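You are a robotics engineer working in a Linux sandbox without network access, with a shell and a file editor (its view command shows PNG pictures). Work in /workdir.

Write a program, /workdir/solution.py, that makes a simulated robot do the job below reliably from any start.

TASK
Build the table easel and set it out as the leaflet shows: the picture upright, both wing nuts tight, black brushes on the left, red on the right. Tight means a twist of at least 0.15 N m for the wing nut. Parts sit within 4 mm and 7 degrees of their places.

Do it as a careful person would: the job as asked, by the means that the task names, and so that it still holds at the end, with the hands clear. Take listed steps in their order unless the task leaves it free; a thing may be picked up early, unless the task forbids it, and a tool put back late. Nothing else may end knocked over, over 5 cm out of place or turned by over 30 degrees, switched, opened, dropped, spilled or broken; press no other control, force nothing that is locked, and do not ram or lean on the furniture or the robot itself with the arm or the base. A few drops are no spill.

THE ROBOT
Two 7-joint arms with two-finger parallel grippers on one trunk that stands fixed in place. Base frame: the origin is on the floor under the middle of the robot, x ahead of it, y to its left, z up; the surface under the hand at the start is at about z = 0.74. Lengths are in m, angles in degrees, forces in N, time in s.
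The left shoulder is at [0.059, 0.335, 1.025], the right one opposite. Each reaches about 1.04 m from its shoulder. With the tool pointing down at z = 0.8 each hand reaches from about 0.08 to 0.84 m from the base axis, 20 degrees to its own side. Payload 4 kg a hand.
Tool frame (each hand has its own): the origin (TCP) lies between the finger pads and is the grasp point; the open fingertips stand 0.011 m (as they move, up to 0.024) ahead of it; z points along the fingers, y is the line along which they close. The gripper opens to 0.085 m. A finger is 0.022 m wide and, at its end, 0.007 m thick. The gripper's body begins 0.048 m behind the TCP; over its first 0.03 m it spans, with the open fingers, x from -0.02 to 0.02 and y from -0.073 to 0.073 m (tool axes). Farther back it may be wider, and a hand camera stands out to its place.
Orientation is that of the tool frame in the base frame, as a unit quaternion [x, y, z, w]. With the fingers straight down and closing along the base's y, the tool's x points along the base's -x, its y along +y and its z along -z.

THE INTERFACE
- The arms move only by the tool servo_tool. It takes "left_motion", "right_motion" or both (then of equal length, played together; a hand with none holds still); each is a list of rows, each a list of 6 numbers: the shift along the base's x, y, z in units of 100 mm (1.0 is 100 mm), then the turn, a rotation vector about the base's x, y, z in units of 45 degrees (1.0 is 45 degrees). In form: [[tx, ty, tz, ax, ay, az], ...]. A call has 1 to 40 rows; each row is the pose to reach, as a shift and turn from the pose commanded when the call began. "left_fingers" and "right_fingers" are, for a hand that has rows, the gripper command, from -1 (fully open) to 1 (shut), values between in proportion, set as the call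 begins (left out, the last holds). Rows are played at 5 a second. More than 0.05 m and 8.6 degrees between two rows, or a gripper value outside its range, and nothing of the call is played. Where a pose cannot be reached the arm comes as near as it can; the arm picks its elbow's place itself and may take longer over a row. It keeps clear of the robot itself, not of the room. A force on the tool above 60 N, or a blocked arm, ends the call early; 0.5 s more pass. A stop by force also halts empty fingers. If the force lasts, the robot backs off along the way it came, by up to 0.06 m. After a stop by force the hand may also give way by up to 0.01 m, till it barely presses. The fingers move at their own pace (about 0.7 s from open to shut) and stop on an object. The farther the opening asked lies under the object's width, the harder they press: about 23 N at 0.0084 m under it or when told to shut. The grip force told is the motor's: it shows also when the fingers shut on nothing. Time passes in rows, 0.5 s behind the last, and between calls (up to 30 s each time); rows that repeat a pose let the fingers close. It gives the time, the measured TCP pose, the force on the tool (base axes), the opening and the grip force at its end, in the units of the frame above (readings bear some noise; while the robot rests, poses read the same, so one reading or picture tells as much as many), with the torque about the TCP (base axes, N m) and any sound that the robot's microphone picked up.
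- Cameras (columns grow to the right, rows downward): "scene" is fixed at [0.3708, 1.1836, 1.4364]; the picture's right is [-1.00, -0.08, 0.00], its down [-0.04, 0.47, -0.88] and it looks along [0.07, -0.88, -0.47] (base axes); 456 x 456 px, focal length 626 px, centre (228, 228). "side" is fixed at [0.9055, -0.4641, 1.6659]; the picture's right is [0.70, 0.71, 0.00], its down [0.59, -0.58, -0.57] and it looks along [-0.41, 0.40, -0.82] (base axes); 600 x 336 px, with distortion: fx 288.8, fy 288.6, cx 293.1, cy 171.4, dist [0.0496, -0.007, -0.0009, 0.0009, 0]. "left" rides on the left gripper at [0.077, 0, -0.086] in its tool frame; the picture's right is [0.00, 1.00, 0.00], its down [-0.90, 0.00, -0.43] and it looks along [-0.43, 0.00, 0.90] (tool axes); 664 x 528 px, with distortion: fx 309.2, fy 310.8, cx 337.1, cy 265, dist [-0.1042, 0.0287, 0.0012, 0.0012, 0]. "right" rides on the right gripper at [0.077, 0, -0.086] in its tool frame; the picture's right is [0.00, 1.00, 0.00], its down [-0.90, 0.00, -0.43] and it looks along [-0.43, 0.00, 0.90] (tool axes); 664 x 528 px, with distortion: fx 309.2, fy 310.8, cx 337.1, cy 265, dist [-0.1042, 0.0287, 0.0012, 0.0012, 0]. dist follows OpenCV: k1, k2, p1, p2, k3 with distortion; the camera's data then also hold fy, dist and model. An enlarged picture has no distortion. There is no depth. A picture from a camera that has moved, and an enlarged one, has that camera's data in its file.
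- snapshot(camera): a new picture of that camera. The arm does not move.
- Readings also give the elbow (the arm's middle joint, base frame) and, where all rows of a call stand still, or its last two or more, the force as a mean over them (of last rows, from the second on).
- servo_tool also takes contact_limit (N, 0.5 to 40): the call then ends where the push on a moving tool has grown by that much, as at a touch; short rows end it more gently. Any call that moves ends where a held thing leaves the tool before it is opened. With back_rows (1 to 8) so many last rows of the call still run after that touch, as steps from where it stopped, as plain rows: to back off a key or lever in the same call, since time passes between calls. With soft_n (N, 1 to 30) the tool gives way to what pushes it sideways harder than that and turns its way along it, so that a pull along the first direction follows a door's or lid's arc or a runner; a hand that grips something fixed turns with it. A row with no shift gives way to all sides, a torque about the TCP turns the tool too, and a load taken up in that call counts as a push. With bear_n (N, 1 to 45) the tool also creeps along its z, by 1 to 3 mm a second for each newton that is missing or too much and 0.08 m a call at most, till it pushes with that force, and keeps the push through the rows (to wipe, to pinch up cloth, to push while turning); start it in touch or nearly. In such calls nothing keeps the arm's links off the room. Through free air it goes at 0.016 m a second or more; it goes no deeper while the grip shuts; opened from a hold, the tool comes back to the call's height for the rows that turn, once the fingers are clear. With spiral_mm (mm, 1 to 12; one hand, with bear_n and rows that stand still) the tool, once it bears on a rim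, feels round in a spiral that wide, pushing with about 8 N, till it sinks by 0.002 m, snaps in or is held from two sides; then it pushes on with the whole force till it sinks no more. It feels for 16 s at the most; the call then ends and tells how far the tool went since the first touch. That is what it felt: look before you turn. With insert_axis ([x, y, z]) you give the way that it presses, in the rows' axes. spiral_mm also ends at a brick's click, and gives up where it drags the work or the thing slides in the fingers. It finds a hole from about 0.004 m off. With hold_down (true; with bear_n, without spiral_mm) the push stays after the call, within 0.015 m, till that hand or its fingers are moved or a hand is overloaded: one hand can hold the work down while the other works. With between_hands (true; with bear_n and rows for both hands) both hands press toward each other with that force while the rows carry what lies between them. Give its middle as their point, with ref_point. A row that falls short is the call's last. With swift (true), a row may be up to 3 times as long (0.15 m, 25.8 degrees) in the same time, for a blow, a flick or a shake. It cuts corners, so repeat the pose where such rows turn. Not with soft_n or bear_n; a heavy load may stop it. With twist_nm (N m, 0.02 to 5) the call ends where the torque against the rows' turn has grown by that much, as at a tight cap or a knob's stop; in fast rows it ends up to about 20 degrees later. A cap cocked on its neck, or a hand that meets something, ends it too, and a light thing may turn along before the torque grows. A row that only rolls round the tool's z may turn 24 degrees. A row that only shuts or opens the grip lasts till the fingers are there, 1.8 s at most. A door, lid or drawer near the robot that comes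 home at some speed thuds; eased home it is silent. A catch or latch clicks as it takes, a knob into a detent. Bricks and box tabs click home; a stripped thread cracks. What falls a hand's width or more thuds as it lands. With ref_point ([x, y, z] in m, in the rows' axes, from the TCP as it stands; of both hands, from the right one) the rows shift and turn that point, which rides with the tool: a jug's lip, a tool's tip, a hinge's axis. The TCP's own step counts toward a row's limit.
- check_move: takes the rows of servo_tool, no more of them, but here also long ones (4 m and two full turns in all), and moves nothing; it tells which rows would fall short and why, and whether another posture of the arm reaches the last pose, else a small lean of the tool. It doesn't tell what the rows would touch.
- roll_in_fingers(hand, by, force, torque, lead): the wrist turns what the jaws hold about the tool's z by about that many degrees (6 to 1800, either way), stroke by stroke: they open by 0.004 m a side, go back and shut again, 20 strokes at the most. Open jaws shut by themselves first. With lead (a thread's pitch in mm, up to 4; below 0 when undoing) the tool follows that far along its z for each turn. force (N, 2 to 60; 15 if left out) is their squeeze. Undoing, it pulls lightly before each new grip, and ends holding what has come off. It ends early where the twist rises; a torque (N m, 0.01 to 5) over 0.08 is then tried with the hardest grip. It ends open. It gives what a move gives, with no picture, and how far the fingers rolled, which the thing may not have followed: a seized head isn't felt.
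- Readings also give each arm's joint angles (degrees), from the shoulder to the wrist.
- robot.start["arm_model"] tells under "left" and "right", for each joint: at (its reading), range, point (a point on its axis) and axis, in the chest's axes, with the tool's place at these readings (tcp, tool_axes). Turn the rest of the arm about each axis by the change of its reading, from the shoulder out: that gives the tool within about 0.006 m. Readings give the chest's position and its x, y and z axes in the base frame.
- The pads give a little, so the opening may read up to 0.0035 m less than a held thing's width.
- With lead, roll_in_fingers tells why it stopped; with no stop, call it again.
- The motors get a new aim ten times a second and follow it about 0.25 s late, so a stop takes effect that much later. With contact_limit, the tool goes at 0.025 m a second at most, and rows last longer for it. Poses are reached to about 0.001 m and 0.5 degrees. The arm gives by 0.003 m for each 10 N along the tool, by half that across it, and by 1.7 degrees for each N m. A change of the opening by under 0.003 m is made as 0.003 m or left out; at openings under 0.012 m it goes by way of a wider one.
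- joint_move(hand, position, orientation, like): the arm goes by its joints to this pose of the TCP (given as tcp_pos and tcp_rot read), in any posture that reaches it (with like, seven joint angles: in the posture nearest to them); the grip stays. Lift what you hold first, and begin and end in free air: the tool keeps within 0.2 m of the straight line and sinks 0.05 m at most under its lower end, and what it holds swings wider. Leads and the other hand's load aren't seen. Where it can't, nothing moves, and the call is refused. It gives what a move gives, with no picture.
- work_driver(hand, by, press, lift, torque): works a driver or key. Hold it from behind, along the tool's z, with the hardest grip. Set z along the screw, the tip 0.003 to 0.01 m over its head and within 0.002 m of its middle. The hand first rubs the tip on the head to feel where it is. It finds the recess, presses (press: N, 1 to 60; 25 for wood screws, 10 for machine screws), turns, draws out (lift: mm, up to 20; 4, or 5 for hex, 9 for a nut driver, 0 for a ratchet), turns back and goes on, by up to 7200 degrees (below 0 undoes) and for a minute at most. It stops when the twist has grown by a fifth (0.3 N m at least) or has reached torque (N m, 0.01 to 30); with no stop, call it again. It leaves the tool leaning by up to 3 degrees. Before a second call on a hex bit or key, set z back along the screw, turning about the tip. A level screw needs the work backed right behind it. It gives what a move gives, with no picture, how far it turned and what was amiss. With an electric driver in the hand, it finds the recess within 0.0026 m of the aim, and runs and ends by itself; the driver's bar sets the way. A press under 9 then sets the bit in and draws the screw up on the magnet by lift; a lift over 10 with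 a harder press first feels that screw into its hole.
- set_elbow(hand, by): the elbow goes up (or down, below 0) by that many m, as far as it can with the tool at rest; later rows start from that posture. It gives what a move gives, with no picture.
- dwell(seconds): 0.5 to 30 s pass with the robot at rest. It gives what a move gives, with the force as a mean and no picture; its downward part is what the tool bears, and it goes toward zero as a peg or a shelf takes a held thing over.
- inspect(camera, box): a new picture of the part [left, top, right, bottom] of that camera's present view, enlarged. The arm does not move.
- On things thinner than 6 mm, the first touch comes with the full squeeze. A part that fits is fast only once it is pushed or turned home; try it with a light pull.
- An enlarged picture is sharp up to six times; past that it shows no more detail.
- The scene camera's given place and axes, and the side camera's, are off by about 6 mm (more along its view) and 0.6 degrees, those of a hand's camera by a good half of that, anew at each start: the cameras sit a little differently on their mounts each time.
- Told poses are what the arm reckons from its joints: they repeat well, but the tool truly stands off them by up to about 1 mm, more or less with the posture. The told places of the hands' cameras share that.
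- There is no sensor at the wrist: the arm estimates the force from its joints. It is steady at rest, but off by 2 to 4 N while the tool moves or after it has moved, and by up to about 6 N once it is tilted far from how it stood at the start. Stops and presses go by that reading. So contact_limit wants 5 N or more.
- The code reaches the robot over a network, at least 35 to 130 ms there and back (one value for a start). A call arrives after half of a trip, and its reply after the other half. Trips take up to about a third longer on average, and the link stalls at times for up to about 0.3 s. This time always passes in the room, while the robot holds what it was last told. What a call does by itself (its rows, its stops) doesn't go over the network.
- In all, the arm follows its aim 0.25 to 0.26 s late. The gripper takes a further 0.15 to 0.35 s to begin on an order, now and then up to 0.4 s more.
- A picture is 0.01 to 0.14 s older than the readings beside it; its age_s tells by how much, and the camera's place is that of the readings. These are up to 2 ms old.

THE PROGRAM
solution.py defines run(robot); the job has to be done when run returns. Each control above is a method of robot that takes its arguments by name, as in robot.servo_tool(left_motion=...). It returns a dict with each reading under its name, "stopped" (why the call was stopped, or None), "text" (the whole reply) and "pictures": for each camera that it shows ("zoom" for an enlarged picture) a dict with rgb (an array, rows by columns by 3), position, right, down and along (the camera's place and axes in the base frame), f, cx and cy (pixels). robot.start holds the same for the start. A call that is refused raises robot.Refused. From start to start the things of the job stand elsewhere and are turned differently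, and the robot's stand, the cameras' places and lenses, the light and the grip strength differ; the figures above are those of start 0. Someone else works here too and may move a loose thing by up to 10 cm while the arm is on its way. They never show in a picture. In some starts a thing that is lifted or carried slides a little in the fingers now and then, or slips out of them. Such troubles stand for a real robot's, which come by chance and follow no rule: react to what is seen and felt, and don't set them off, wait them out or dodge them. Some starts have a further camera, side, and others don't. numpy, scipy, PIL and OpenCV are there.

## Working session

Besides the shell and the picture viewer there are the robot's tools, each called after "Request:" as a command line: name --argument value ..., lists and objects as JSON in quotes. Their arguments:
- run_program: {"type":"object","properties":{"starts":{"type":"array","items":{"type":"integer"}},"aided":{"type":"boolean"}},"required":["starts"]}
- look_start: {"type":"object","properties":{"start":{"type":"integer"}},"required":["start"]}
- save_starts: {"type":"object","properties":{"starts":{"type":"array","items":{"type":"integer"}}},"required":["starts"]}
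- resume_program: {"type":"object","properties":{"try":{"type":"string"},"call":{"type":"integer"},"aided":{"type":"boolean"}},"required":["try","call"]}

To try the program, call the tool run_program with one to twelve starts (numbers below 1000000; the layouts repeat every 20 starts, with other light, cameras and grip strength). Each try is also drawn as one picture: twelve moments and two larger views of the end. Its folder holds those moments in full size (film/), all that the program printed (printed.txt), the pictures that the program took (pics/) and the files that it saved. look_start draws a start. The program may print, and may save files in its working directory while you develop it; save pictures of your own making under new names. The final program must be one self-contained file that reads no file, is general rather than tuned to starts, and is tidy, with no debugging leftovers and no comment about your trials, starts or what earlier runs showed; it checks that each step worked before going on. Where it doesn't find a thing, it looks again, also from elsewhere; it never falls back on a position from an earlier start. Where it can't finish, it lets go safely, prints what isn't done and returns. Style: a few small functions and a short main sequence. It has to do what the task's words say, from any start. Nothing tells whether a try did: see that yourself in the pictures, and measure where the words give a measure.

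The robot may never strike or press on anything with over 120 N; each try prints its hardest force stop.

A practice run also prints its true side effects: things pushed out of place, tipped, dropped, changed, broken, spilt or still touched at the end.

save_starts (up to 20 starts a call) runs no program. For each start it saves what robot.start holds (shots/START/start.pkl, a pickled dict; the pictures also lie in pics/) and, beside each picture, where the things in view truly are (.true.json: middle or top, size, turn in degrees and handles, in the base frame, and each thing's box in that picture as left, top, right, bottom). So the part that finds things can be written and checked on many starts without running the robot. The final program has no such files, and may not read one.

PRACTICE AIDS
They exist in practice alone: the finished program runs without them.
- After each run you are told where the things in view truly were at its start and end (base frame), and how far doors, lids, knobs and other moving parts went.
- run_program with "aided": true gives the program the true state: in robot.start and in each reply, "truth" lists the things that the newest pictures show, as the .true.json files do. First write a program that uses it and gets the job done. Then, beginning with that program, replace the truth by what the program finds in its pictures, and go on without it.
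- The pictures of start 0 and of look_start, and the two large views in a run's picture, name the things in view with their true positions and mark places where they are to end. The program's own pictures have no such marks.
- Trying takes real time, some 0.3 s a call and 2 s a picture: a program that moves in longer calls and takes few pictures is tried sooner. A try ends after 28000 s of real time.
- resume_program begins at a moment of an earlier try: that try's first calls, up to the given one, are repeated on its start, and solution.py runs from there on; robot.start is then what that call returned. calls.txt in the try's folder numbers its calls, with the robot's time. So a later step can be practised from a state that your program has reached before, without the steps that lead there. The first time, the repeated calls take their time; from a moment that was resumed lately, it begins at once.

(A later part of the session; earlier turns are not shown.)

```bash
cd /workdir; cat dev/g_grips.py
```

```text
# ----------------------------------------------------------------------------------------------
# Choosing grips
# ----------------------------------------------------------------------------------------------
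READY = 0.06        # how far the fingers stand back from a part before they take it


class Grip:
    """The tool's pose in a part's frame. The pads lie about the frame's origin and reach under mm below it."""

    def __init__(self, frame, tilt, width, under, cost=0.0, play=14, grounded=False, blind=False):
        sine, cosine = np.sin(np.radians(max(abs(tilt), 0.01))), np.cos(np.radians(tilt))
        behind = under * sine / cosine
        ahead = min(under * cosine / sine, 22 / cosine - behind)
        way = 1 if tilt >= 0 else -1
        corner = frame @ at(way * (behind - ahead) / 2, 0, -under)
        self.pose = corner @ pointing(0, tilt) @ at(-11 * way, 0, -finger_tip(width * MM))
        self.width, self.open, self.cost = width * MM, (width + play) * MM, cost
        self.grounded = grounded        # whether the fingertips go down to the floor
        self.blind = blind              # whether the part will turn as the fingers shut


class Goal:
    """Where a part is to be put. It hovers before the mouth, goes in along the way by depth, and is let go drop short."""

    def __init__(self, pose, way=-Z, depth=0.0, drop=0.0, hover=0.02, cost=0.0, turned=None, twist=0):
        self.pose, self.way, self.depth, self.drop, self.hover = pose, way, depth, drop, hover
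        self.cost, self.turned, self.twist = cost, turned, twist

    def short(self, distance):
        return moved(self.pose, -distance * self.way)


class Handling:
    """How a kind of part is handled, in mm and in its own frame.

    grips serve while it stands upright, pinches (point, axis and width) however it lies. It is lifted by lift
    and taken home by step. turns are the poses, from its seat, in which it may be put in, and it is aimed that far
    to the front where the seat has its play there. The hand steps aside by peek for a second view of the seat."""

    def __init__(self, grips, pinches, lift, step, turns=(np.eye(4),), drop=0, hover=12, front=0.0, peek=45, twist=0):
        self.grips, self.pinches, self.turns, self.front, self.twist = grips, pinches, turns, front, twist
        self.lift, self.drop, self.hover, self.peek = lift * MM, drop * MM, hover * MM, peek * MM
        self.way, self.depth = unit(step), np.linalg.norm(step) * MM

    def goal(self, seat, turned):
        pose = seat @ at(-self.front) @ turned
        return Goal(pose, pose[:3, :3] @ self.way, self.depth, self.drop, self.hover, turned=turned, twist=self.twist)


def slat_grips(width, height, unders, end, middle=True, play=10):
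    """Across a slat, at its middle or, leaning outward, at either end."""
    grips = [Grip(at(z=height) @ rz(yaw), tilt, width, under, abs(tilt) / 60 - under / 30, play)
             for yaw in (-90, 90) for tilt in (0, -20, 20, -35, 35) for under in unders if middle]
    return grips + [Grip(at(0, side * end, height) @ rz(-90 * side * np.sign(tilt)), tilt, width, under,
                         0.5 + abs(tilt) / 100 - under / 30 + (tilt < 0), play)
                    for side in (-1, 1) for tilt in (38, 48, 58, -55, -62) for under in unders]


def slat_pinches(width, thickness):
    return [((0, y, thickness / 2), axis, size) for y in (0, -35, 35) for axis, size in ((X, width), (Z, thickness))]


ROUND = range(-180, 180, 30)
SPINS = [rz(angle) for angle in ROUND]
HANDLING = {
    'upright': Handling([Grip(at(z=height) @ rz(yaw), tilt, 18, 14, abs(tilt - 50) / 40 + height / 200 + abs(yaw) / 200, 20)
                         for height in (125, 145, 170) for tilt in (25, 34, 42, 50, 58) for yaw in (0, -90, 90)],
                        [((0, 0, z), axis, 18) for z in (100, 125, 150, 175) for axis in (X, Y)], 60, (0, 0, -30),
                        [rz(0), rz(180)]),
    'peg': Handling([Grip(at(-18) @ rx(roll), tilt, 14, 8, abs(tilt - 40) / 60 + abs(roll) / 40, 10)
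                     for tilt in (15, 24, 33, 42) for roll in (0, -20, 20)],
                    [((x, 0, 0), Y, 14) for x in (-16, -8)], 25, (26, 0, 0), [rx(angle) for angle in range(-60, 61, 15)],
                    peek=24),
    'ledge': Handling(slat_grips(48, 9, (7.5,), 82, middle=False, play=6), slat_pinches(48, 16), 40, (0, 0, -148),
                      hover=34, front=0.7),
    'picture': Handling([Grip(at(z=95) @ rz(yaw) @ at(ahead), tilt, 12, 10, abs(tilt) / 60 + abs(ahead) / 60, 12) for yaw in (-90, 90)
                         for tilt, ahead in ((0, 10), (0, 22), (0, -22), (-15, 0), (-15, 22), (15, 0), (15, -22), (-28, 0), (28, 0))],
                        [((0, y, z), X, 12) for y, z in ((0, 93), (0, 12), (-62, 60), (62, 60))],
                        45, (0, 0, -12), [at(-6) @ ry(-lean) @ at(6) for lean in (1, 5, 9)], front=1.3),
    'clamp bar': Handling(slat_grips(48, 7, (5.5, 11), 70), slat_pinches(48, 14), 35, (0, 0, -27), hover=41, front=1),
    'head rail': Handling(slat_grips(24, 5, (3.5, 9), 62), slat_pinches(24, 10), 30, (0, 0, -21), front=0.5),
    'washer': Handling([Grip(at(z=1) @ rz(yaw), tilt, 18, 3.5, abs(tilt + 25) / 40, 10)
                        for yaw in ROUND for tilt in (0, -20, 20, -35)],
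                       [((0, 0, 1), spin[:3, 0], 18) for spin in SPINS[:6]], 25, (0, 0, -11), SPINS, drop=5, peek=24),
    'nut': Handling([Grip(at(z=7) @ rz(yaw), tilt, 14, 4.5, abs(tilt + 15) / 30, 10)
                     for yaw in (-90, 90) for tilt in (0, -10, -20, -28, -38, -48)],
                    [((0, 0, 15), Y, 32)], 25, (0, 0, -9), [rz(angle) for angle in range(0, 360, 20)],
                    drop=5, peek=24, twist=90),
    'palette': Handling([Grip(at(z=9) @ rz(yaw), tilt, 46, 6, abs(tilt) / 60, 10)
                         for yaw in (-90, 90) for tilt in (0, -15, 15, -30, 30)],
                        slat_pinches(46, 16), 30, (0, 0, -6), [rz(0), rz(180)]),
    'pot': Handling([Grip(at(z=30) @ rz(yaw), tilt, 44, 14, abs(tilt) / 80)
                     for yaw in ROUND for tilt in (0, -13, 13, -28, 28, -45, 45)],
                    [((0, 0, 26), axis, 44) for axis in (X, Y)], 50, (0, 0, -10), SPINS),
    'brush': Handling([Grip(at(z=95) @ rz(yaw), tilt, 10.4, 12, abs(tilt - 50) / 40)
                       for yaw in ROUND for tilt in (34, 42, 50, 58)],
                      [((0, 0, z), X, 10.4) for z in (55, 75, 95, 120)], 65, (0, 0, -35), SPINS),
}


def pinches_of(part):
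    """Where the part may be pinched as it lies: middle, axis, width in mm and cost. A nut may be grabbed any way."""
    pinches = [(carry(part.pose, np.array(point) * MM), part.pose[:3, :3] @ axis, width, 0)
               for point, axis, width in HANDLING[part.kind].pinches]
    if part.kind != 'nut':
        return [pinch for pinch in pinches if abs(pinch[1][2]) < 0.5 or part.kind == 'picture']
    (middle, axis, width, _), points = pinches[0], carry(part.pose, part.shape.edges[:, 0])
    pinches = [(middle - abs(axis[2]) * width * MM / 2 * Z, unit(axis * (1, 1, 0)), width, 0)] * bool(abs(axis[2]) < 0.5)
    for frame in map(rz, range(0, 180, 20)):
        spans = carry(inv(frame), points)
        middle = (spans.min(axis=0) + spans.max(axis=0)) / 2
        pinches += [(carry(frame, middle + aside * MM * X), frame[:3, 1], np.ptp(spans[:, 1]) / MM, 4 + abs(aside) / 7)
                    for aside in (0, -7, 7)]
    return pinches


def pinch_grips(bench, part):
    """Grips from above for the part's pinches, as deep as the floor allows."""
    grips = []
    for middle, axis, width, cost in pinches_of(part):
        frame = shift(*middle)
        frame[:3, 1:3] = np.c_[axis, unit(Z - axis[2] * axis)]
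        frame[:3, 0] = np.cross(frame[:3, 1], frame[:3, 2])
        height = (middle[2] - bench.floor(middle[None], part)[0]) / MM - 0.5 - abs(axis[2]) * (width / 2 + 12.5)
        tilts = (0, 20) if cost else (0, 15, 30) if part.kind == 'nut' else (0, 15, 30, 45, 58)
        grips += [Grip(inv(part.pose) @ frame @ rz(yaw), tilt, width, under, cost + 2.5 + (tilt / max(tilts)) ** 2 - under / 15,
                       6 if cost else 10, grounded=under == height, blind=cost > 0)
                  for yaw in (0, 180) for tilt in {*tilts, *np.negative(tilts)}
                  for under in min(12, height) - np.array([0, 2, 4.5]) if under == height or under > 2.5]
    return grips


def crowding(poses, opening, obstacles):
    """A cost for how near to things the gripper comes on its way through the poses."""
    gripper, poses = gripper_boxes(round(opening, 3)), np.array(path_through(poses, 0.025))[:, None]
    tips = clearance((poses @ gripper[TIPS]).reshape(-1, 4, 4), obstacles, 0.004)
    body = clearance((poses @ np.delete(gripper, TIPS, axis=0)).reshape(-1, 4, 4), obstacles, 0.015) if tips > 0.3 * MM else 0
    return np.inf if body < 2 * MM else (0.004 - tips) * 100 + (0.015 - body) * 80


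def taking(part, grip):
    """The tool's poses before a part, on it, and with the part lifted."""
    taken = part.pose @ grip.pose
    return [taken @ shift(z=-READY), taken, moved(taken, HANDLING[part.kind].lift * Z)]


def placing(goal, grip):
    """The tool's poses with a part before its goal, in it, and after it has been let go."""
    placed = [goal.short(goal.drop) @ rz(-angle) @ grip.pose for angle in range(0, goal.twist + 1, 30)]
    return [goal.short(goal.depth + goal.hover) @ grip.pose, *placed, placed[-1] @ shift(z=-0.04)]


def ways_to_take(bench, part, *but):
    """The grips that there is room for, each with its cost."""
    things, found = bench.things(part, *but), []
    for grip in HANDLING[part.kind].grips * bool(part.pose[2, 2] > 0.9) + pinch_grips(bench, part):
        poses = taking(part, grip)
        if clearance(grip.pose @ gripper_boxes(round(grip.width, 3))[10:], part.shape.boxes) > 2 * MM:
            cost = grip.cost + crowding(poses[1:], grip.width, things)
            cost += np.isfinite(cost) and crowding(poses[:2], grip.open, things)
            found.append((cost + 1.5 * sum(apart(grip.pose, other)[1] < 10 for other in part.failed), grip))
    return [(cost, grip) for cost, grip in found if np.isfinite(cost)]


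def seat_goals(part, seat):
    """A function that gives the part's goals in its seat for a grip."""
    how = HANDLING[part.kind]
    goals = [how.goal(seat, turned) for turned in how.turns]
    for goal in goals:
        goal.cost = apart(goal.pose, part.pose)[1] / 150
    by_barrel = lambda grip: abs(grip.pose[0, 1]) > 0.95 and grip.pose[2, 2] < -0.6 and grip.width < 16 * MM
    return lambda grip: goals if part.kind != 'nut' or by_barrel(grip) else []


def ways_to_hold(hand, busy, tries):
    """How the hand can take an upright by its screw, clear of the other's poses: cost, upright and grip, the best first."""
    others, options = np.concatenate([pose @ gripper_boxes(0.025) for pose in busy]), []
    for upright in hand.bench.all('upright'):
        things = hand.bench.things(upright)
        for yaw, tilt in itertools.product(ROUND, (-55, -40, -25, -8, 8, 25, 40, 55)):
            grip = at(z=205) @ rz(yaw) @ pointing(0, tilt) @ at(-8 * np.sign(tilt), 0, -finger_tip(0.006))
            poses = [upright.pose @ at(z=55) @ grip, upright.pose @ grip]
            gap = hand.chain.may_reach(poses) and min(clearance(pose @ gripper_boxes(0.024), others, 0.05) for pose in poses)
            if gap > 0.02:
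                options.append((crowding(poses, 0.024, things) + (0.05 - gap) * 40 + abs(tilt) / 30, upright, grip, poses))
    options = [(cost + hand.chain.effort(poses, hand.joints), upright, grip)
               for cost, upright, grip, poses in sorted(options, key=lambda option: option[0])[:tries]]
    return sorted([option for option in options if np.isfinite(option[0])], key=lambda option: option[0])


def plan_seat(bench, part, seat, holder=None):
    """Like plan, for putting the part in the seat. A peg has to leave the other hand room to hold the easel."""
    def holding(hand, grip, goal):
        ways = ways_to_hold(hand.other, placing(goal, grip), 12)
        return ways[0][0] / 2 + 1 / len(ways) if ways else np.inf
    return plan(bench, part, seat_goals(part, seat), holder, holding if part.kind == 'peg' else None)


def free_spots(bench, part):
    """Level places on the base, the trays or the table between them, with room for the part at some turn."""
    lying = np.concatenate([corners_of(other.boxes[:1]) for other in bench.parts if other.kind in (*PACKED, 'base')])
    low, high = lying.min(axis=0) + 0.04, lying.max(axis=0) + (0.1, -0.04, 0)
    width, length = np.array(FOOTPRINTS[part.kind]) * MM / 2 + 0.008
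    width += 0.012 * (length > 0.04)
    patch = np.array([(x, y, 0) for x in np.linspace(-width, width, 5) for y in np.linspace(-length, length, 5 + int(length / 0.004))])
    frames = [shift(x, y, TABLE) @ rz(yaw) for x in np.arange(low[0], high[0], 0.015) for y in np.arange(low[1], high[1], 0.015)
              for yaw in ((0,) if length < 0.04 else (0, 90))]
    floors = bench.floor(np.concatenate([carry(frame, patch) for frame in frames]), part).reshape(len(frames), -1)
    spots = [moved(frame, (floor[0] - TABLE) * Z) for frame, floor in zip(frames, floors)
             if np.ptp(floor) < 2 * MM and floor[0] < TABLE + 0.02]
    room, things = shift(z=0.054) @ np.diag([width, length, 0.05, 1]), bench.things(part)
    places = np.array([place_of(spot) for spot in spots]).reshape(-1, 3)
    costs = np.linalg.norm(places - (0.46, (part.middle[1] + bench.base.pose[1, 3]) / 2, TABLE), axis=1)
    costs += 5 * np.maximum(0, 0.11 - distance_to(things, places + 0.13 * Z))
    found = []
    for spot in (spots[index] for index in np.argsort(costs)):
        if len(found) < 14 and all(apart(spot, other)[0] > 0.075 for other in found) and clearance((spot @ room)[None], things) > 0:
            found.append(spot)
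    return found


def rest_goals(bench, part):
    """A function that gives the goals for setting the part down with a grip, best in a way better than it lies now."""
    spots, rests = free_spots(bench, part), RESTS[part.kind]
    likeness = [rest[2, :3] @ part.pose[2, :3] for rest in rests]
    same, now = np.argmax(np.minimum(likeness, 0.7)), np.argmax(likeness)
    yaws = range(0, 360, 30 if FOOTPRINTS[part.kind][1] < 64 else 180)

    def goals(grip, ranks=None):
        found = []
        for rank, rest in enumerate(rests[:ranks]):
            down = (rest @ grip.pose)[:3, 2]
            tilt = np.degrees(np.arccos(np.clip(-down[2], -1, 1)))
            lean = np.clip(tilt - 40, 0, LEANS.get(part.kind, 0))
            pose = turn(unit(np.cross(down, -Z)) * lean) @ rest
            lowest = [corners_of(boxes)[:, 2].min() for boxes in (
                pose @ part.shape.boxes, pose @ grip.pose @ gripper_boxes(round(grip.open, 3))[TIPS])]
            rise = max(lean / 25 * MM - lowest[0], 0.002 - lowest[1]) if lean else max(0, 0.0005 - lowest[1])
            if tilt - lean < 68 and rise + lowest[0] < 0.013 and (rank == now or not grip.blind):
                cost = rank + 4 * (rank >= same) + (tilt - lean) / 60 + (rise + lowest[0]) * 100
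                found += [Goal(spot @ rz(yaw) @ shift(z=rise) @ pose, cost=cost + 0.1 * index, turned=spot @ rz(yaw) @ rest)
                          for index, spot in enumerate(spots) for yaw in yaws]
        return found
    return goals


def plan_rest(bench, part, seat, holder):
    """Like plan, for setting the part down so that it can go to the seat, if any, at once or after one more move."""
    goals_for, known = rest_goals(bench, part), {}

    def outlook(hand, grip, goal):
        if goal.turned.tobytes() not in known:
            now, part.pose = part.pose, goal.turned
            cost = plan_seat(bench, part, seat)[0]
            if not np.isfinite(cost) and goal.turned[2, :3] @ RESTS[part.kind][0][2, :3] < 0.9:
                cost = 3 + plan(bench, part, lambda grip: goals_for(grip, 1))[0]
            known[goal.turned.tobytes()], part.pose = np.clip(cost / 2 - 3, 0, 7), now
        return known[goal.turned.tobytes()]
    return plan(bench, part, goals_for, holder, None if seat is None else outlook)


def plan_release(bench, hand):
    """Like plan, for setting the load down just as it is held."""
    part = hand.load
    foot = shift(*part.middle[:2], corners_of(np.concatenate([part.boxes, hand.boxes()]))[:, 2].min() - 2 * MM)
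    goals = [Goal(spot @ rz(yaw) @ inv(foot) @ part.pose) for spot in free_spots(bench, part) for yaw in range(0, 360, 90)]
    return plan(bench, part, lambda grip: goals, hand)


def pushing(part, frame, spread, changes):
    """Openings, each with the tool's poses before and behind a part and as it pushes it along the frame's x through the changes."""
    for opening, yaw, tilt in itertools.product({spread, 0}, (0, 180), (0, 25, -25, 45, -45)):
        gripper, touch = gripper_boxes(opening), frame @ pointing(yaw, tilt)
        touch = moved(touch, (frame[2, 3] + 2 * MM - corners_of(touch @ gripper[TIPS])[:, 2].min()) * Z)
        while clearance(touch @ gripper, part.boxes) <= 0:
            touch = moved(touch, -2 * MM * frame[:3, 0])
        start = moved(touch, -7 * MM * frame[:3, 0])
        yield opening, [start @ shift(z=-READY), start, *(change @ touch for change in changes)]


def awkwardness(bench, part, pose):
    """A cost for how hard the part would be to take at that pose."""
    there = Part(part.kind, pose)
    ways = [(cost, hand, taking(there, grip)) for cost, grip in ways_to_take(bench, there, part) for hand in bench.hands.values()]
    ways = sorted([way for way in ways if way[1].chain.may_reach(way[2])], key=lambda way: way[0])[:10]
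    costs = sorted([cost + hand.chain.effort(poses, hand.joints) for cost, hand, poses in ways] + [10] * 4)
    return np.mean(costs[:4]) + 10 * apart(pose, bench.base.pose)[0]


def plan_push(bench, part):
    """How to slide a part to where it is easier to take: cost, hand, opening, the tool's poses and the part's new pose."""
    things, now, best = bench.things(part), awkwardness(bench, part, part.pose), (np.inf, None, None, None, None)
    floor, lengthwise = bench.floor(part.middle[None], part)[0], part.pose[:3, :3] @ RESTS[part.kind][0][1, :3]
    foot = shift(*part.middle[:2], floor) @ rz(np.degrees(np.arctan2(lengthwise[1], lengthwise[0])))
    for yaw in range(0, 360, 90 if FOOTPRINTS[part.kind][1] > 100 else 45):
        frame = foot @ rz(yaw)
        spread = round(np.clip(np.ptp(carry(inv(frame), corners_of(part.boxes))[:, 1]) / 2 - 0.01, 0, 0.07), 3)
        for steps, bend in itertools.product((3, 7, 12, 16), (0, -3, 3) if spread > 0.04 else (0,)):
            changes = [frame @ np.linalg.matrix_power(at(10) @ rz(bend), step) @ inv(frame) for step in range(steps + 1)]
            after = changes[-1] @ part.pose
            free = all(clearance(shift(z=3 * MM) @ change @ part.boxes, things) > 0 for change in changes[1:])
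            free = free and bench.floor(carry(changes[-1], [part.middle]), part)[0] > floor - 0.008
            then = awkwardness(bench, part, after) if free else np.inf
            for opening, poses in pushing(part, frame, spread, changes) if then < min(now, best[0]) else ():
                cost = then + steps / 20 + (spread - opening) * 40 + crowding(poses, opening, things)
                for hand in bench.hands.values() if cost < best[0] else ():
                    way = cost + hand.chain.effort(poses, hand.joints), hand, opening, poses, after
                    best = min(best, way, key=lambda option: option[0])
    trace('plan', 'push', best[0], *((best[1].side, best[2], best[3][1], best[4]) if best[1] else ()))
    return best


def plan(bench, part, goals_for, holder=None, outlook=None):
    """The best hand, grip and goal for moving the part, after their cost. The holder, if any, keeps its grip."""
    things, options = bench.things(part), []
    for hand in bench.hands.values():
        hand.chain.avoid, hand.chain.tops = hand.other.chain.column, bench.tops(part)
    for cost, grip in [(0, holder.grip)] if holder else ways_to_take(bench, part):
        for hand in [holder] if holder else bench.hands.values():
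            across = max(0, (bench.base.pose[1, 3] - part.pose[1, 3]) * SIDES[hand.side]) * 6
            if holder or hand.chain.may_reach(taking(part, grip)):
                options += [(cost + goal.cost + across, hand, grip, goal) for goal in goals_for(grip)]
    to_take = functools.cache(lambda hand, grip: hand.chain.effort(taking(part, grip), hand.joints))
    best, tries = (np.inf, None, None, None), 0
    for cost, hand, grip, goal in sorted(options, key=lambda option: option[0]):
        if cost >= best[0] - 0.2 or tries > (25 if best[0] - cost < 2 else 100):
            break
        last = placing(goal, grip)
        if hand.chain.may_reach(last) and (holder or cost + to_take(hand, grip) < best[0]):
            cost += crowding(last, grip.width + 8 * MM, things)
            if cost < best[0] - 0.2:
                effort = hand.chain.effort(([] if holder else taking(part, grip)) + last, hand.joints)
                if not holder and effort > to_take(hand, grip) + 3:
                    effort = min(effort, to_take(hand, grip) + hand.chain.effort(last, hand.joints) + 1.5)
                cost += effort
                cost += outlook(hand, grip, goal) if outlook and cost < best[0] else 0
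                best, tries = min(best, (cost, hand, grip, goal), key=lambda option: option[0]), tries + 1
    trace('plan' if 'outlook' not in (sys._getframe(1).f_code.co_name, sys._getframe(2).f_code.co_name) else '    later', part.kind, best[0], tries, *((best[1].side, best[2].pose, best[3].turned) if best[1] else ()))
    return best
```

```bash
cd /workdir; cat dev/i_handling.py
```

```text
# ----------------------------------------------------------------------------------------------
# Taking a part and putting it in its seat
# ----------------------------------------------------------------------------------------------
PECKS = 1.3 * np.array([(0, 0), (1, 0), (-1, 0), (0, 0), (0, 1), (0, -1), (2, 0), (-2, 0), (1, 1), (0, 0), (-1, -1), (1, -1),
                        (-1, 1), (0, 2), (0, -2), (0, 0), (3, 0), (-3, 0)])     # in mm: along the line of sight, and across it


def touch_floor(hand, pose):
    """Lowers the fingertips till the floor holds them back. Gives the pose at the height where it does."""
    for depth in (4, 5.5, 7, 8.5):
        hand.go(moved(pose, -depth * MM * Z), step=1.5 * MM)
        if hand.felt[2, 3] - hand.pose[2, 3] > 1.6 * MM:
            break
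    trace('floor', depth, (place_of(hand.felt) - place_of(pose)) * 1000, hand.force)
    return moved(pose, (hand.felt[2, 3] - pose[2, 3]) * Z)


def take(hand, part, grip, then):
    """Takes the part with that grip and lifts it, if it can in a posture that serves for the poses in then too."""
    hand.other.park()
    hand.fingers(grip.open)
    ready, *later = taking(part, grip)
    hand.mind_surroundings()
    alone, both = (hand.chain.effort([ready, *later, *more], hand.joints) for more in ([], then))
    part.failed.append(grip.pose)
    hand.travel(ready, later + then * bool(both < alone + 3))
    view = hand.look(np.r_[corners_of(part.boxes), around(shift(*part.middle), 0.02)])
    if see_lying(hand.bench, part, view) - CHANCE.get(part.kind, 0) < SURE - 0.04:
        raise Lost(part)
    part.lay = part.pose
    ready, taken, lifted = taking(part, grip)
    hand.aim(taken @ shift(z=-0.03))
    if hand.creep(taken @ at(z=-3 * grip.grounded), taken[:3, 2], 0.005, 8) > 2.5 * MM:
        raise Trouble(f'the fingers met something on the way to the {part.kind}')
    if grip.grounded:
        taken = touch_floor(hand, taken)
        hand.go(taken)
    hand.fingers(0)
    trace('gripped', hand.opening * 1000, grip.width * 1000, hand.force)
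    if not (3 * MM if grip.blind else grip.width - 3.5 * MM) < hand.opening < grip.width + 2.5 * MM:
        hand.fingers(max(grip.open, hand.opening + 0.006))
        raise Lost(part)
    off = inv(hand.felt) @ taken
    hand.pick_up(part, shift(*place_of(off) * (1, 0, 1)) @ ry(turn_of(off)[1]) @ inv(grip.pose))
    hand.go(lifted, step=0.008)
    height = corners_of(part.boxes)[:, 2].min()
    see_held(hand)
    part.failed.pop()
    if corners_of(part.boxes)[:, 2].min() < height - 5 * MM:
        hand.go(moved(lifted, (height - corners_of(part.boxes)[:, 2].min()) * Z), step=0.008)


def push(bench, part):
    """Slides a part that cannot be taken where it lies."""
    _, hand, opening, poses, after = plan_push(bench, part)
    if not hand:
        raise Lost(part)
    hand.other.park()
    hand.fingers(opening)
    hand.travel(poses[0], poses[1:])
    if hand.creep(poses[1], poses[1][:3, 2], 0.005, 8) < 4 * MM:
        hand.go(*poses[2:], step=0.005, contact_limit=12)
        part.pose = part.lay = hand.felt @ inv(poses[-1]) @ after
        hand.go(moved(hand.felt, place_of(poses[-2]) - place_of(poses[-1])))
    hand.back_off(0.04)
    raise Lost(part)


def bring(hand, goal):
    """Takes the load toward its goal and stops in free air; by a new way if it has slid."""
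    for _ in range(3):
        poses = placing(goal, hand.grip)
        hand.travel(poses[0], poses[1:], short=True)
        if not see_held(hand):
            return
    raise Trouble(f'the {hand.load.kind} keeps sliding')


def step_aside(hand, mouth, distance):
    """Takes the load a step aside, to where the camera sees the most of what lies round the mouth of its seat."""
    gap, things, shape = hand.gap_finder(), hand.bench.screens(*hand.bench.built), shape_of(hand.bench.built, mouth, 2 * distance)
    carried = np.concatenate([gripper_boxes(round(hand.opening, 3))[:11], hand.hold @ hand.load.shape.boxes])
    least = min(gap(hand.pose) - MM, 0.008)

    def merit(pose):
        hand.lens.told = pose @ CAMERA
        seen = len(hand.lens.contour(shape, mouth, np.concatenate([things, pose @ carried]))[0])
        return seen / np.linalg.norm(place_of(hand.lens.told) - place_of(mouth)) ** 2

    steps = [moved(hand.pose, distance * rz(hand.yaw + angle)[:3, 0] + 0.012 * Z) for angle in range(0, 360, 45)]
    for pose in sorted(steps, key=merit, reverse=True):
        if all(gap(other) > least for other in line(hand.pose, pose, 0.008)) and hand.chain.track(hand.joints, [pose])[1][0] < np.inf:
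            trace('aside', place_of(inv(hand.pose) @ pose) * 1000)
            return hand.go(pose, step=0.012)


def line_up(hand, seat, turned):
    """Finds the seat from where the load hovers and from a step aside, and brings the load up to it. Gives its goal."""
    bench, how = hand.bench, HANDLING[hand.load.kind]
    goal = how.goal(seat_of(bench, seat), turned)
    hover, mouth = placing(goal, hand.grip)[0], goal.short(goal.depth)
    hand.go(hover, step=0.012)
    views = [hand.look_past_load()]
    step_aside(hand, mouth, how.peek)
    see_held(hand)
    views.append(hand.look_past_load(np.r_[corners_of(mouth @ hand.load.shape.boxes), around(mouth, 1.25 * how.peek)]))
    if see_easel(bench, *views) < 0.4:
        raise Trouble('the easel is not where it was')
    see_group(bench, views, bench.built, mouth, (0.5, 0.5, 0.5, 0.04, 0.04, 0.3), radius=0.085)
    if hand.load.kind in ON_STUD:
        see_stud(bench, views[1], seat)
    goal = how.goal(seat_of(bench, seat), turned)
    hand.go(placing(goal, hand.grip)[0], step=0.012)
    hand.go(goal.short(goal.depth + 6 * MM) @ inv(hand.hold), step=0.006)
    trace('lined', inv(mouth) @ goal.short(goal.depth))
    return goal


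def way_left(hand, goal):
    return (place_of(goal.pose) - place_of(hand.load.pose)) @ goal.way


def feed(hand, goal, short, step, limit):
    """Moves the load toward its goal till that much is left or it is held up. Gives the way that is left."""
    left = short + hand.creep(goal.short(short) @ inv(hand.hold), goal.way, step, limit)
    trace('feed', left * 1000, inv(goal.pose) @ hand.load.pose)
    return left


def feel_stud(hand, goal):
    """Touches the screw's tip with the rim of the load, and corrects the goal along the line of sight."""
    aside = copy.copy(goal)
    aside.pose = goal.pose @ at(y=4.7)
    hand.go(aside.short(goal.depth + 4 * MM) @ inv(hand.hold), step=0.002)
    higher = feed(hand, aside, goal.depth - 7 * MM, 0.7 * MM, 6) - goal.depth
    hand.go(aside.short(goal.depth + higher + 3 * MM) @ inv(hand.hold), step=0.002)
    sight = place_of(hand.felt @ CAMERA) - place_of(goal.short(goal.depth))
    trace('tip', higher * 1000)
    if higher > -5 * MM:
        goal.pose = moved(goal.pose, -sight * higher / (sight @ goal.way))


def shove(hand, pose, way, limit):
    """Pushes the tool along the way to the pose with up to limit N, making up for the arm's give. Then it eases off."""
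    calm, trim = hand.force, np.zeros(3)
    give = hand.chain.give(hand.joints, way)
    for _ in range(40):
        error = place_of(pose) - place_of(hand.felt)
        left, push = error @ way, (calm - hand.force) @ way
        if left < 0.3 * MM or push > limit:
            break
        trim += 0.3 * (error - left * way)
        ahead = (place_of(hand.pose) - place_of(pose)) @ way + min(left + 1.5 * MM, 3 * MM)
        if hand.go(moved(pose, ahead * way + trim + (give - (give @ way) * way) * (push + 2) * (push > 1.5)), step=2 * MM):
            raise Trouble('the push was stopped')
    trace('shove', left * 1000, push, (error - left * way) * 1000, calm - hand.force - push * way)
    hand.go(hand.felt, step=3 * MM)
    return left


def has_entered(hand, goal):
    """Tries the mouth of the seat with the load."""
    if hand.load.kind == 'peg':
        left = shove(hand, goal.short(13 * MM) @ inv(hand.hold), goal.way, 18)
        see_held(hand)
        return left < 3 * MM and way_left(hand, goal) < 18 * MM
    inside = max(goal.depth - 11 * MM, goal.drop)
    feed(hand, goal, inside, 0.7 * MM, 6)
    if hand.load.kind not in ON_STUD:
        see_held(hand)
    return way_left(hand, goal) < inside + 2.5 * MM and apart(goal.pose, hand.load.pose)[1] < 2.5


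def enter(hand, seat, turned):
    """Gets the load into the mouth of its seat, pecking round where it should be if need be. Gives its goal."""
    for count, peck in enumerate(PECKS):
        if count % 6 == 3 and hand.load.kind in ('ledge', 'clamp bar', 'head rail'):
            look_across(hand.other)
        if count % 3 == 0:
            seen = line_up(hand, seat, turned)
            if hand.load.kind in ON_STUD:
                feel_stud(hand, seen)
            aside = unit(np.cross(seen.way, place_of(seen.short(seen.depth)) - place_of(hand.felt @ CAMERA)))
        goal = copy.copy(seen)
        goal.pose = moved(seen.pose, peck @ [np.cross(aside, seen.way), aside] * MM)
        hand.aim(goal.short(goal.depth + 3 * MM) @ inv(hand.hold))
        trace('peck', count)
        if has_entered(hand, goal):
            return goal
        hand.go(moved(hand.felt, (way_left(hand, goal) - goal.depth - 4 * MM) * goal.way), step=0.003)
    raise Trouble(f'the {hand.load.kind} did not enter its seat')


def slide_home(hand, goal):
    """Takes a load that has entered its seat the rest of the way, a piece at a time, and keeps it straight."""
    for _ in range(7):
        if way_left(hand, goal) < goal.drop + 7 * MM:
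            return feed(hand, goal, goal.drop or -3 * MM, 0.7 * MM, 5)
        feed(hand, goal, max(way_left(hand, goal) - 0.045, goal.drop + 4 * MM), 3 * MM, 8)
        see_held(hand)
    raise Trouble(f'the {hand.load.kind} stuck on its way')


def press_peg_home(hand, seat):
    """Pushes on the peg's head with the leading edge of the shut fingertips, till it meets the upright."""
    home = seat_of(hand.bench, seat)
    way, slant = home[:3, 0], shift(*carry(home, -0.016 * X) - place_of(hand.pose)) @ hand.pose
    pushing = slant @ at(11, 0, -finger_tip(0) + 1)
    hand.go(moved(hand.pose, -0.02 * way), step=0.008)
    hand.go(moved(pushing, -0.027 * way), step=0.008)
    hand.fingers(0)
    for limit in (25, 38):
        if shove(hand, moved(pushing, 6 * MM * way), way, limit) < 6.5 * MM:
            break
    hand.go(moved(hand.pose, -0.008 * way))
    hand.fingers(0.03)


def hold_upright(hand, busy):
    """Takes an upright by its screw and presses it down, so that the base cannot slide. Gives the upright."""
    hand.fingers(0.024)
    hand.mind_surroundings()
    for cost, upright, grip in ways_to_hold(hand, busy, 100)[:6]:
        route = hand.best_route(upright.pose @ at(z=55) @ grip, [upright.pose @ grip])
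        if route:
            break
    else:
        trace('hold', hand.side, np.inf)
        raise Trouble('there is no room to hold the easel')
    trace('hold', hand.side, cost, upright.seat[1, 3], grip)
    hand.drive(*route)
    see_easel(hand.bench, hand.look())
    hand.go(upright.pose @ at(z=30) @ grip, upright.pose @ at(z=4) @ grip, step=0.008)
    hand.fingers(0)
    hand.follow([hand.pose] * 8, bear_n=34, hold_down=True, insert_axis=(-upright.pose[:3, 2]).tolist())
    trace('holding', hand.opening * 1000, hand.force, inv(upright.pose) @ hand.felt @ inv(grip))
    return upright


def leave_upright(hand, upright):
    """Takes the spring out of the arm before the fingers open, lest they plunge, and lifts them off the screw."""
    up = upright.pose[:3, 2]
    for _ in range(8):
        if hand.force @ up > 4:
            hand.go(moved(hand.pose, max(2, 0.4 * hand.force @ up) * MM * up))
    trace('unloaded', hand.force @ up, inv(upright.pose) @ hand.felt)
    hand.pose = hand.felt
    hand.fingers(0.032)
    hand.go(moved(hand.pose, 0.055 * up), step=0.01)
    hand.settle()


def seat_peg(hand, seat, turned):
    """Sets the peg into its hole and presses it home, while the other hand holds the easel."""
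    upright = hold_upright(hand.other, placing(HANDLING['peg'].goal(seat_of(hand.bench, seat), turned), hand.grip))
    try:
        enter(hand, seat, turned)
        hand.let_go()
        press_peg_home(hand, seat)
    finally:
        leave_upright(hand.other, upright)


def put_in(hand, seat, turned):
    """Takes the load to its seat and leaves it there. If that does not work, it draws the load back."""
    bench, part, how = hand.bench, hand.load, HANDLING[hand.load.kind]
    hand.misses += 1
    bring(hand, how.goal(seat_of(bench, seat), turned))
    if see_easel(bench, hand.look_past_load()) < 0.4:
        find_easel(hand)
        bring(hand, how.goal(seat_of(bench, seat), turned))
    goal = how.goal(seat_of(bench, seat), turned)
    hand.go(placing(goal, hand.grip)[0], step=0.015)
    checkpoint(hand.bench, 'hover ' + part.kind)
    try:
        if part.kind == 'nut':
            start_thread(hand, enter(hand, seat, turned))
        elif part.kind == 'peg':
            seat_peg(hand, seat, turned)
        else:
            slide_home(hand, enter(hand, seat, turned))
            hand.let_go()
    except Trouble:
        if hand.load:
            back = max(0, goal.depth + goal.hover - way_left(hand, goal))
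            hand.go(moved(hand.felt, -back * goal.way), step=0.004, contact_limit=15)
        raise
    hand.back_off(0.04)
    part.seat = seat
    if part.kind != 'nut':
        part.pose = seat_of(bench, seat) @ (np.eye(4) if part.kind == 'picture' else turned)


def set_down(hand, goal):
    """Leaves the load at a free place."""
    part = hand.load
    bring(hand, goal)
    hand.go(placing(goal, hand.grip)[0], step=0.015)
    feed(hand, goal, 0, 2 * MM, 5)
    hand.let_go()
    hand.back_off(0.04)
    part.pose = part.lay = goal.pose if goal.turned is None else goal.turned
    part.failed = []
```

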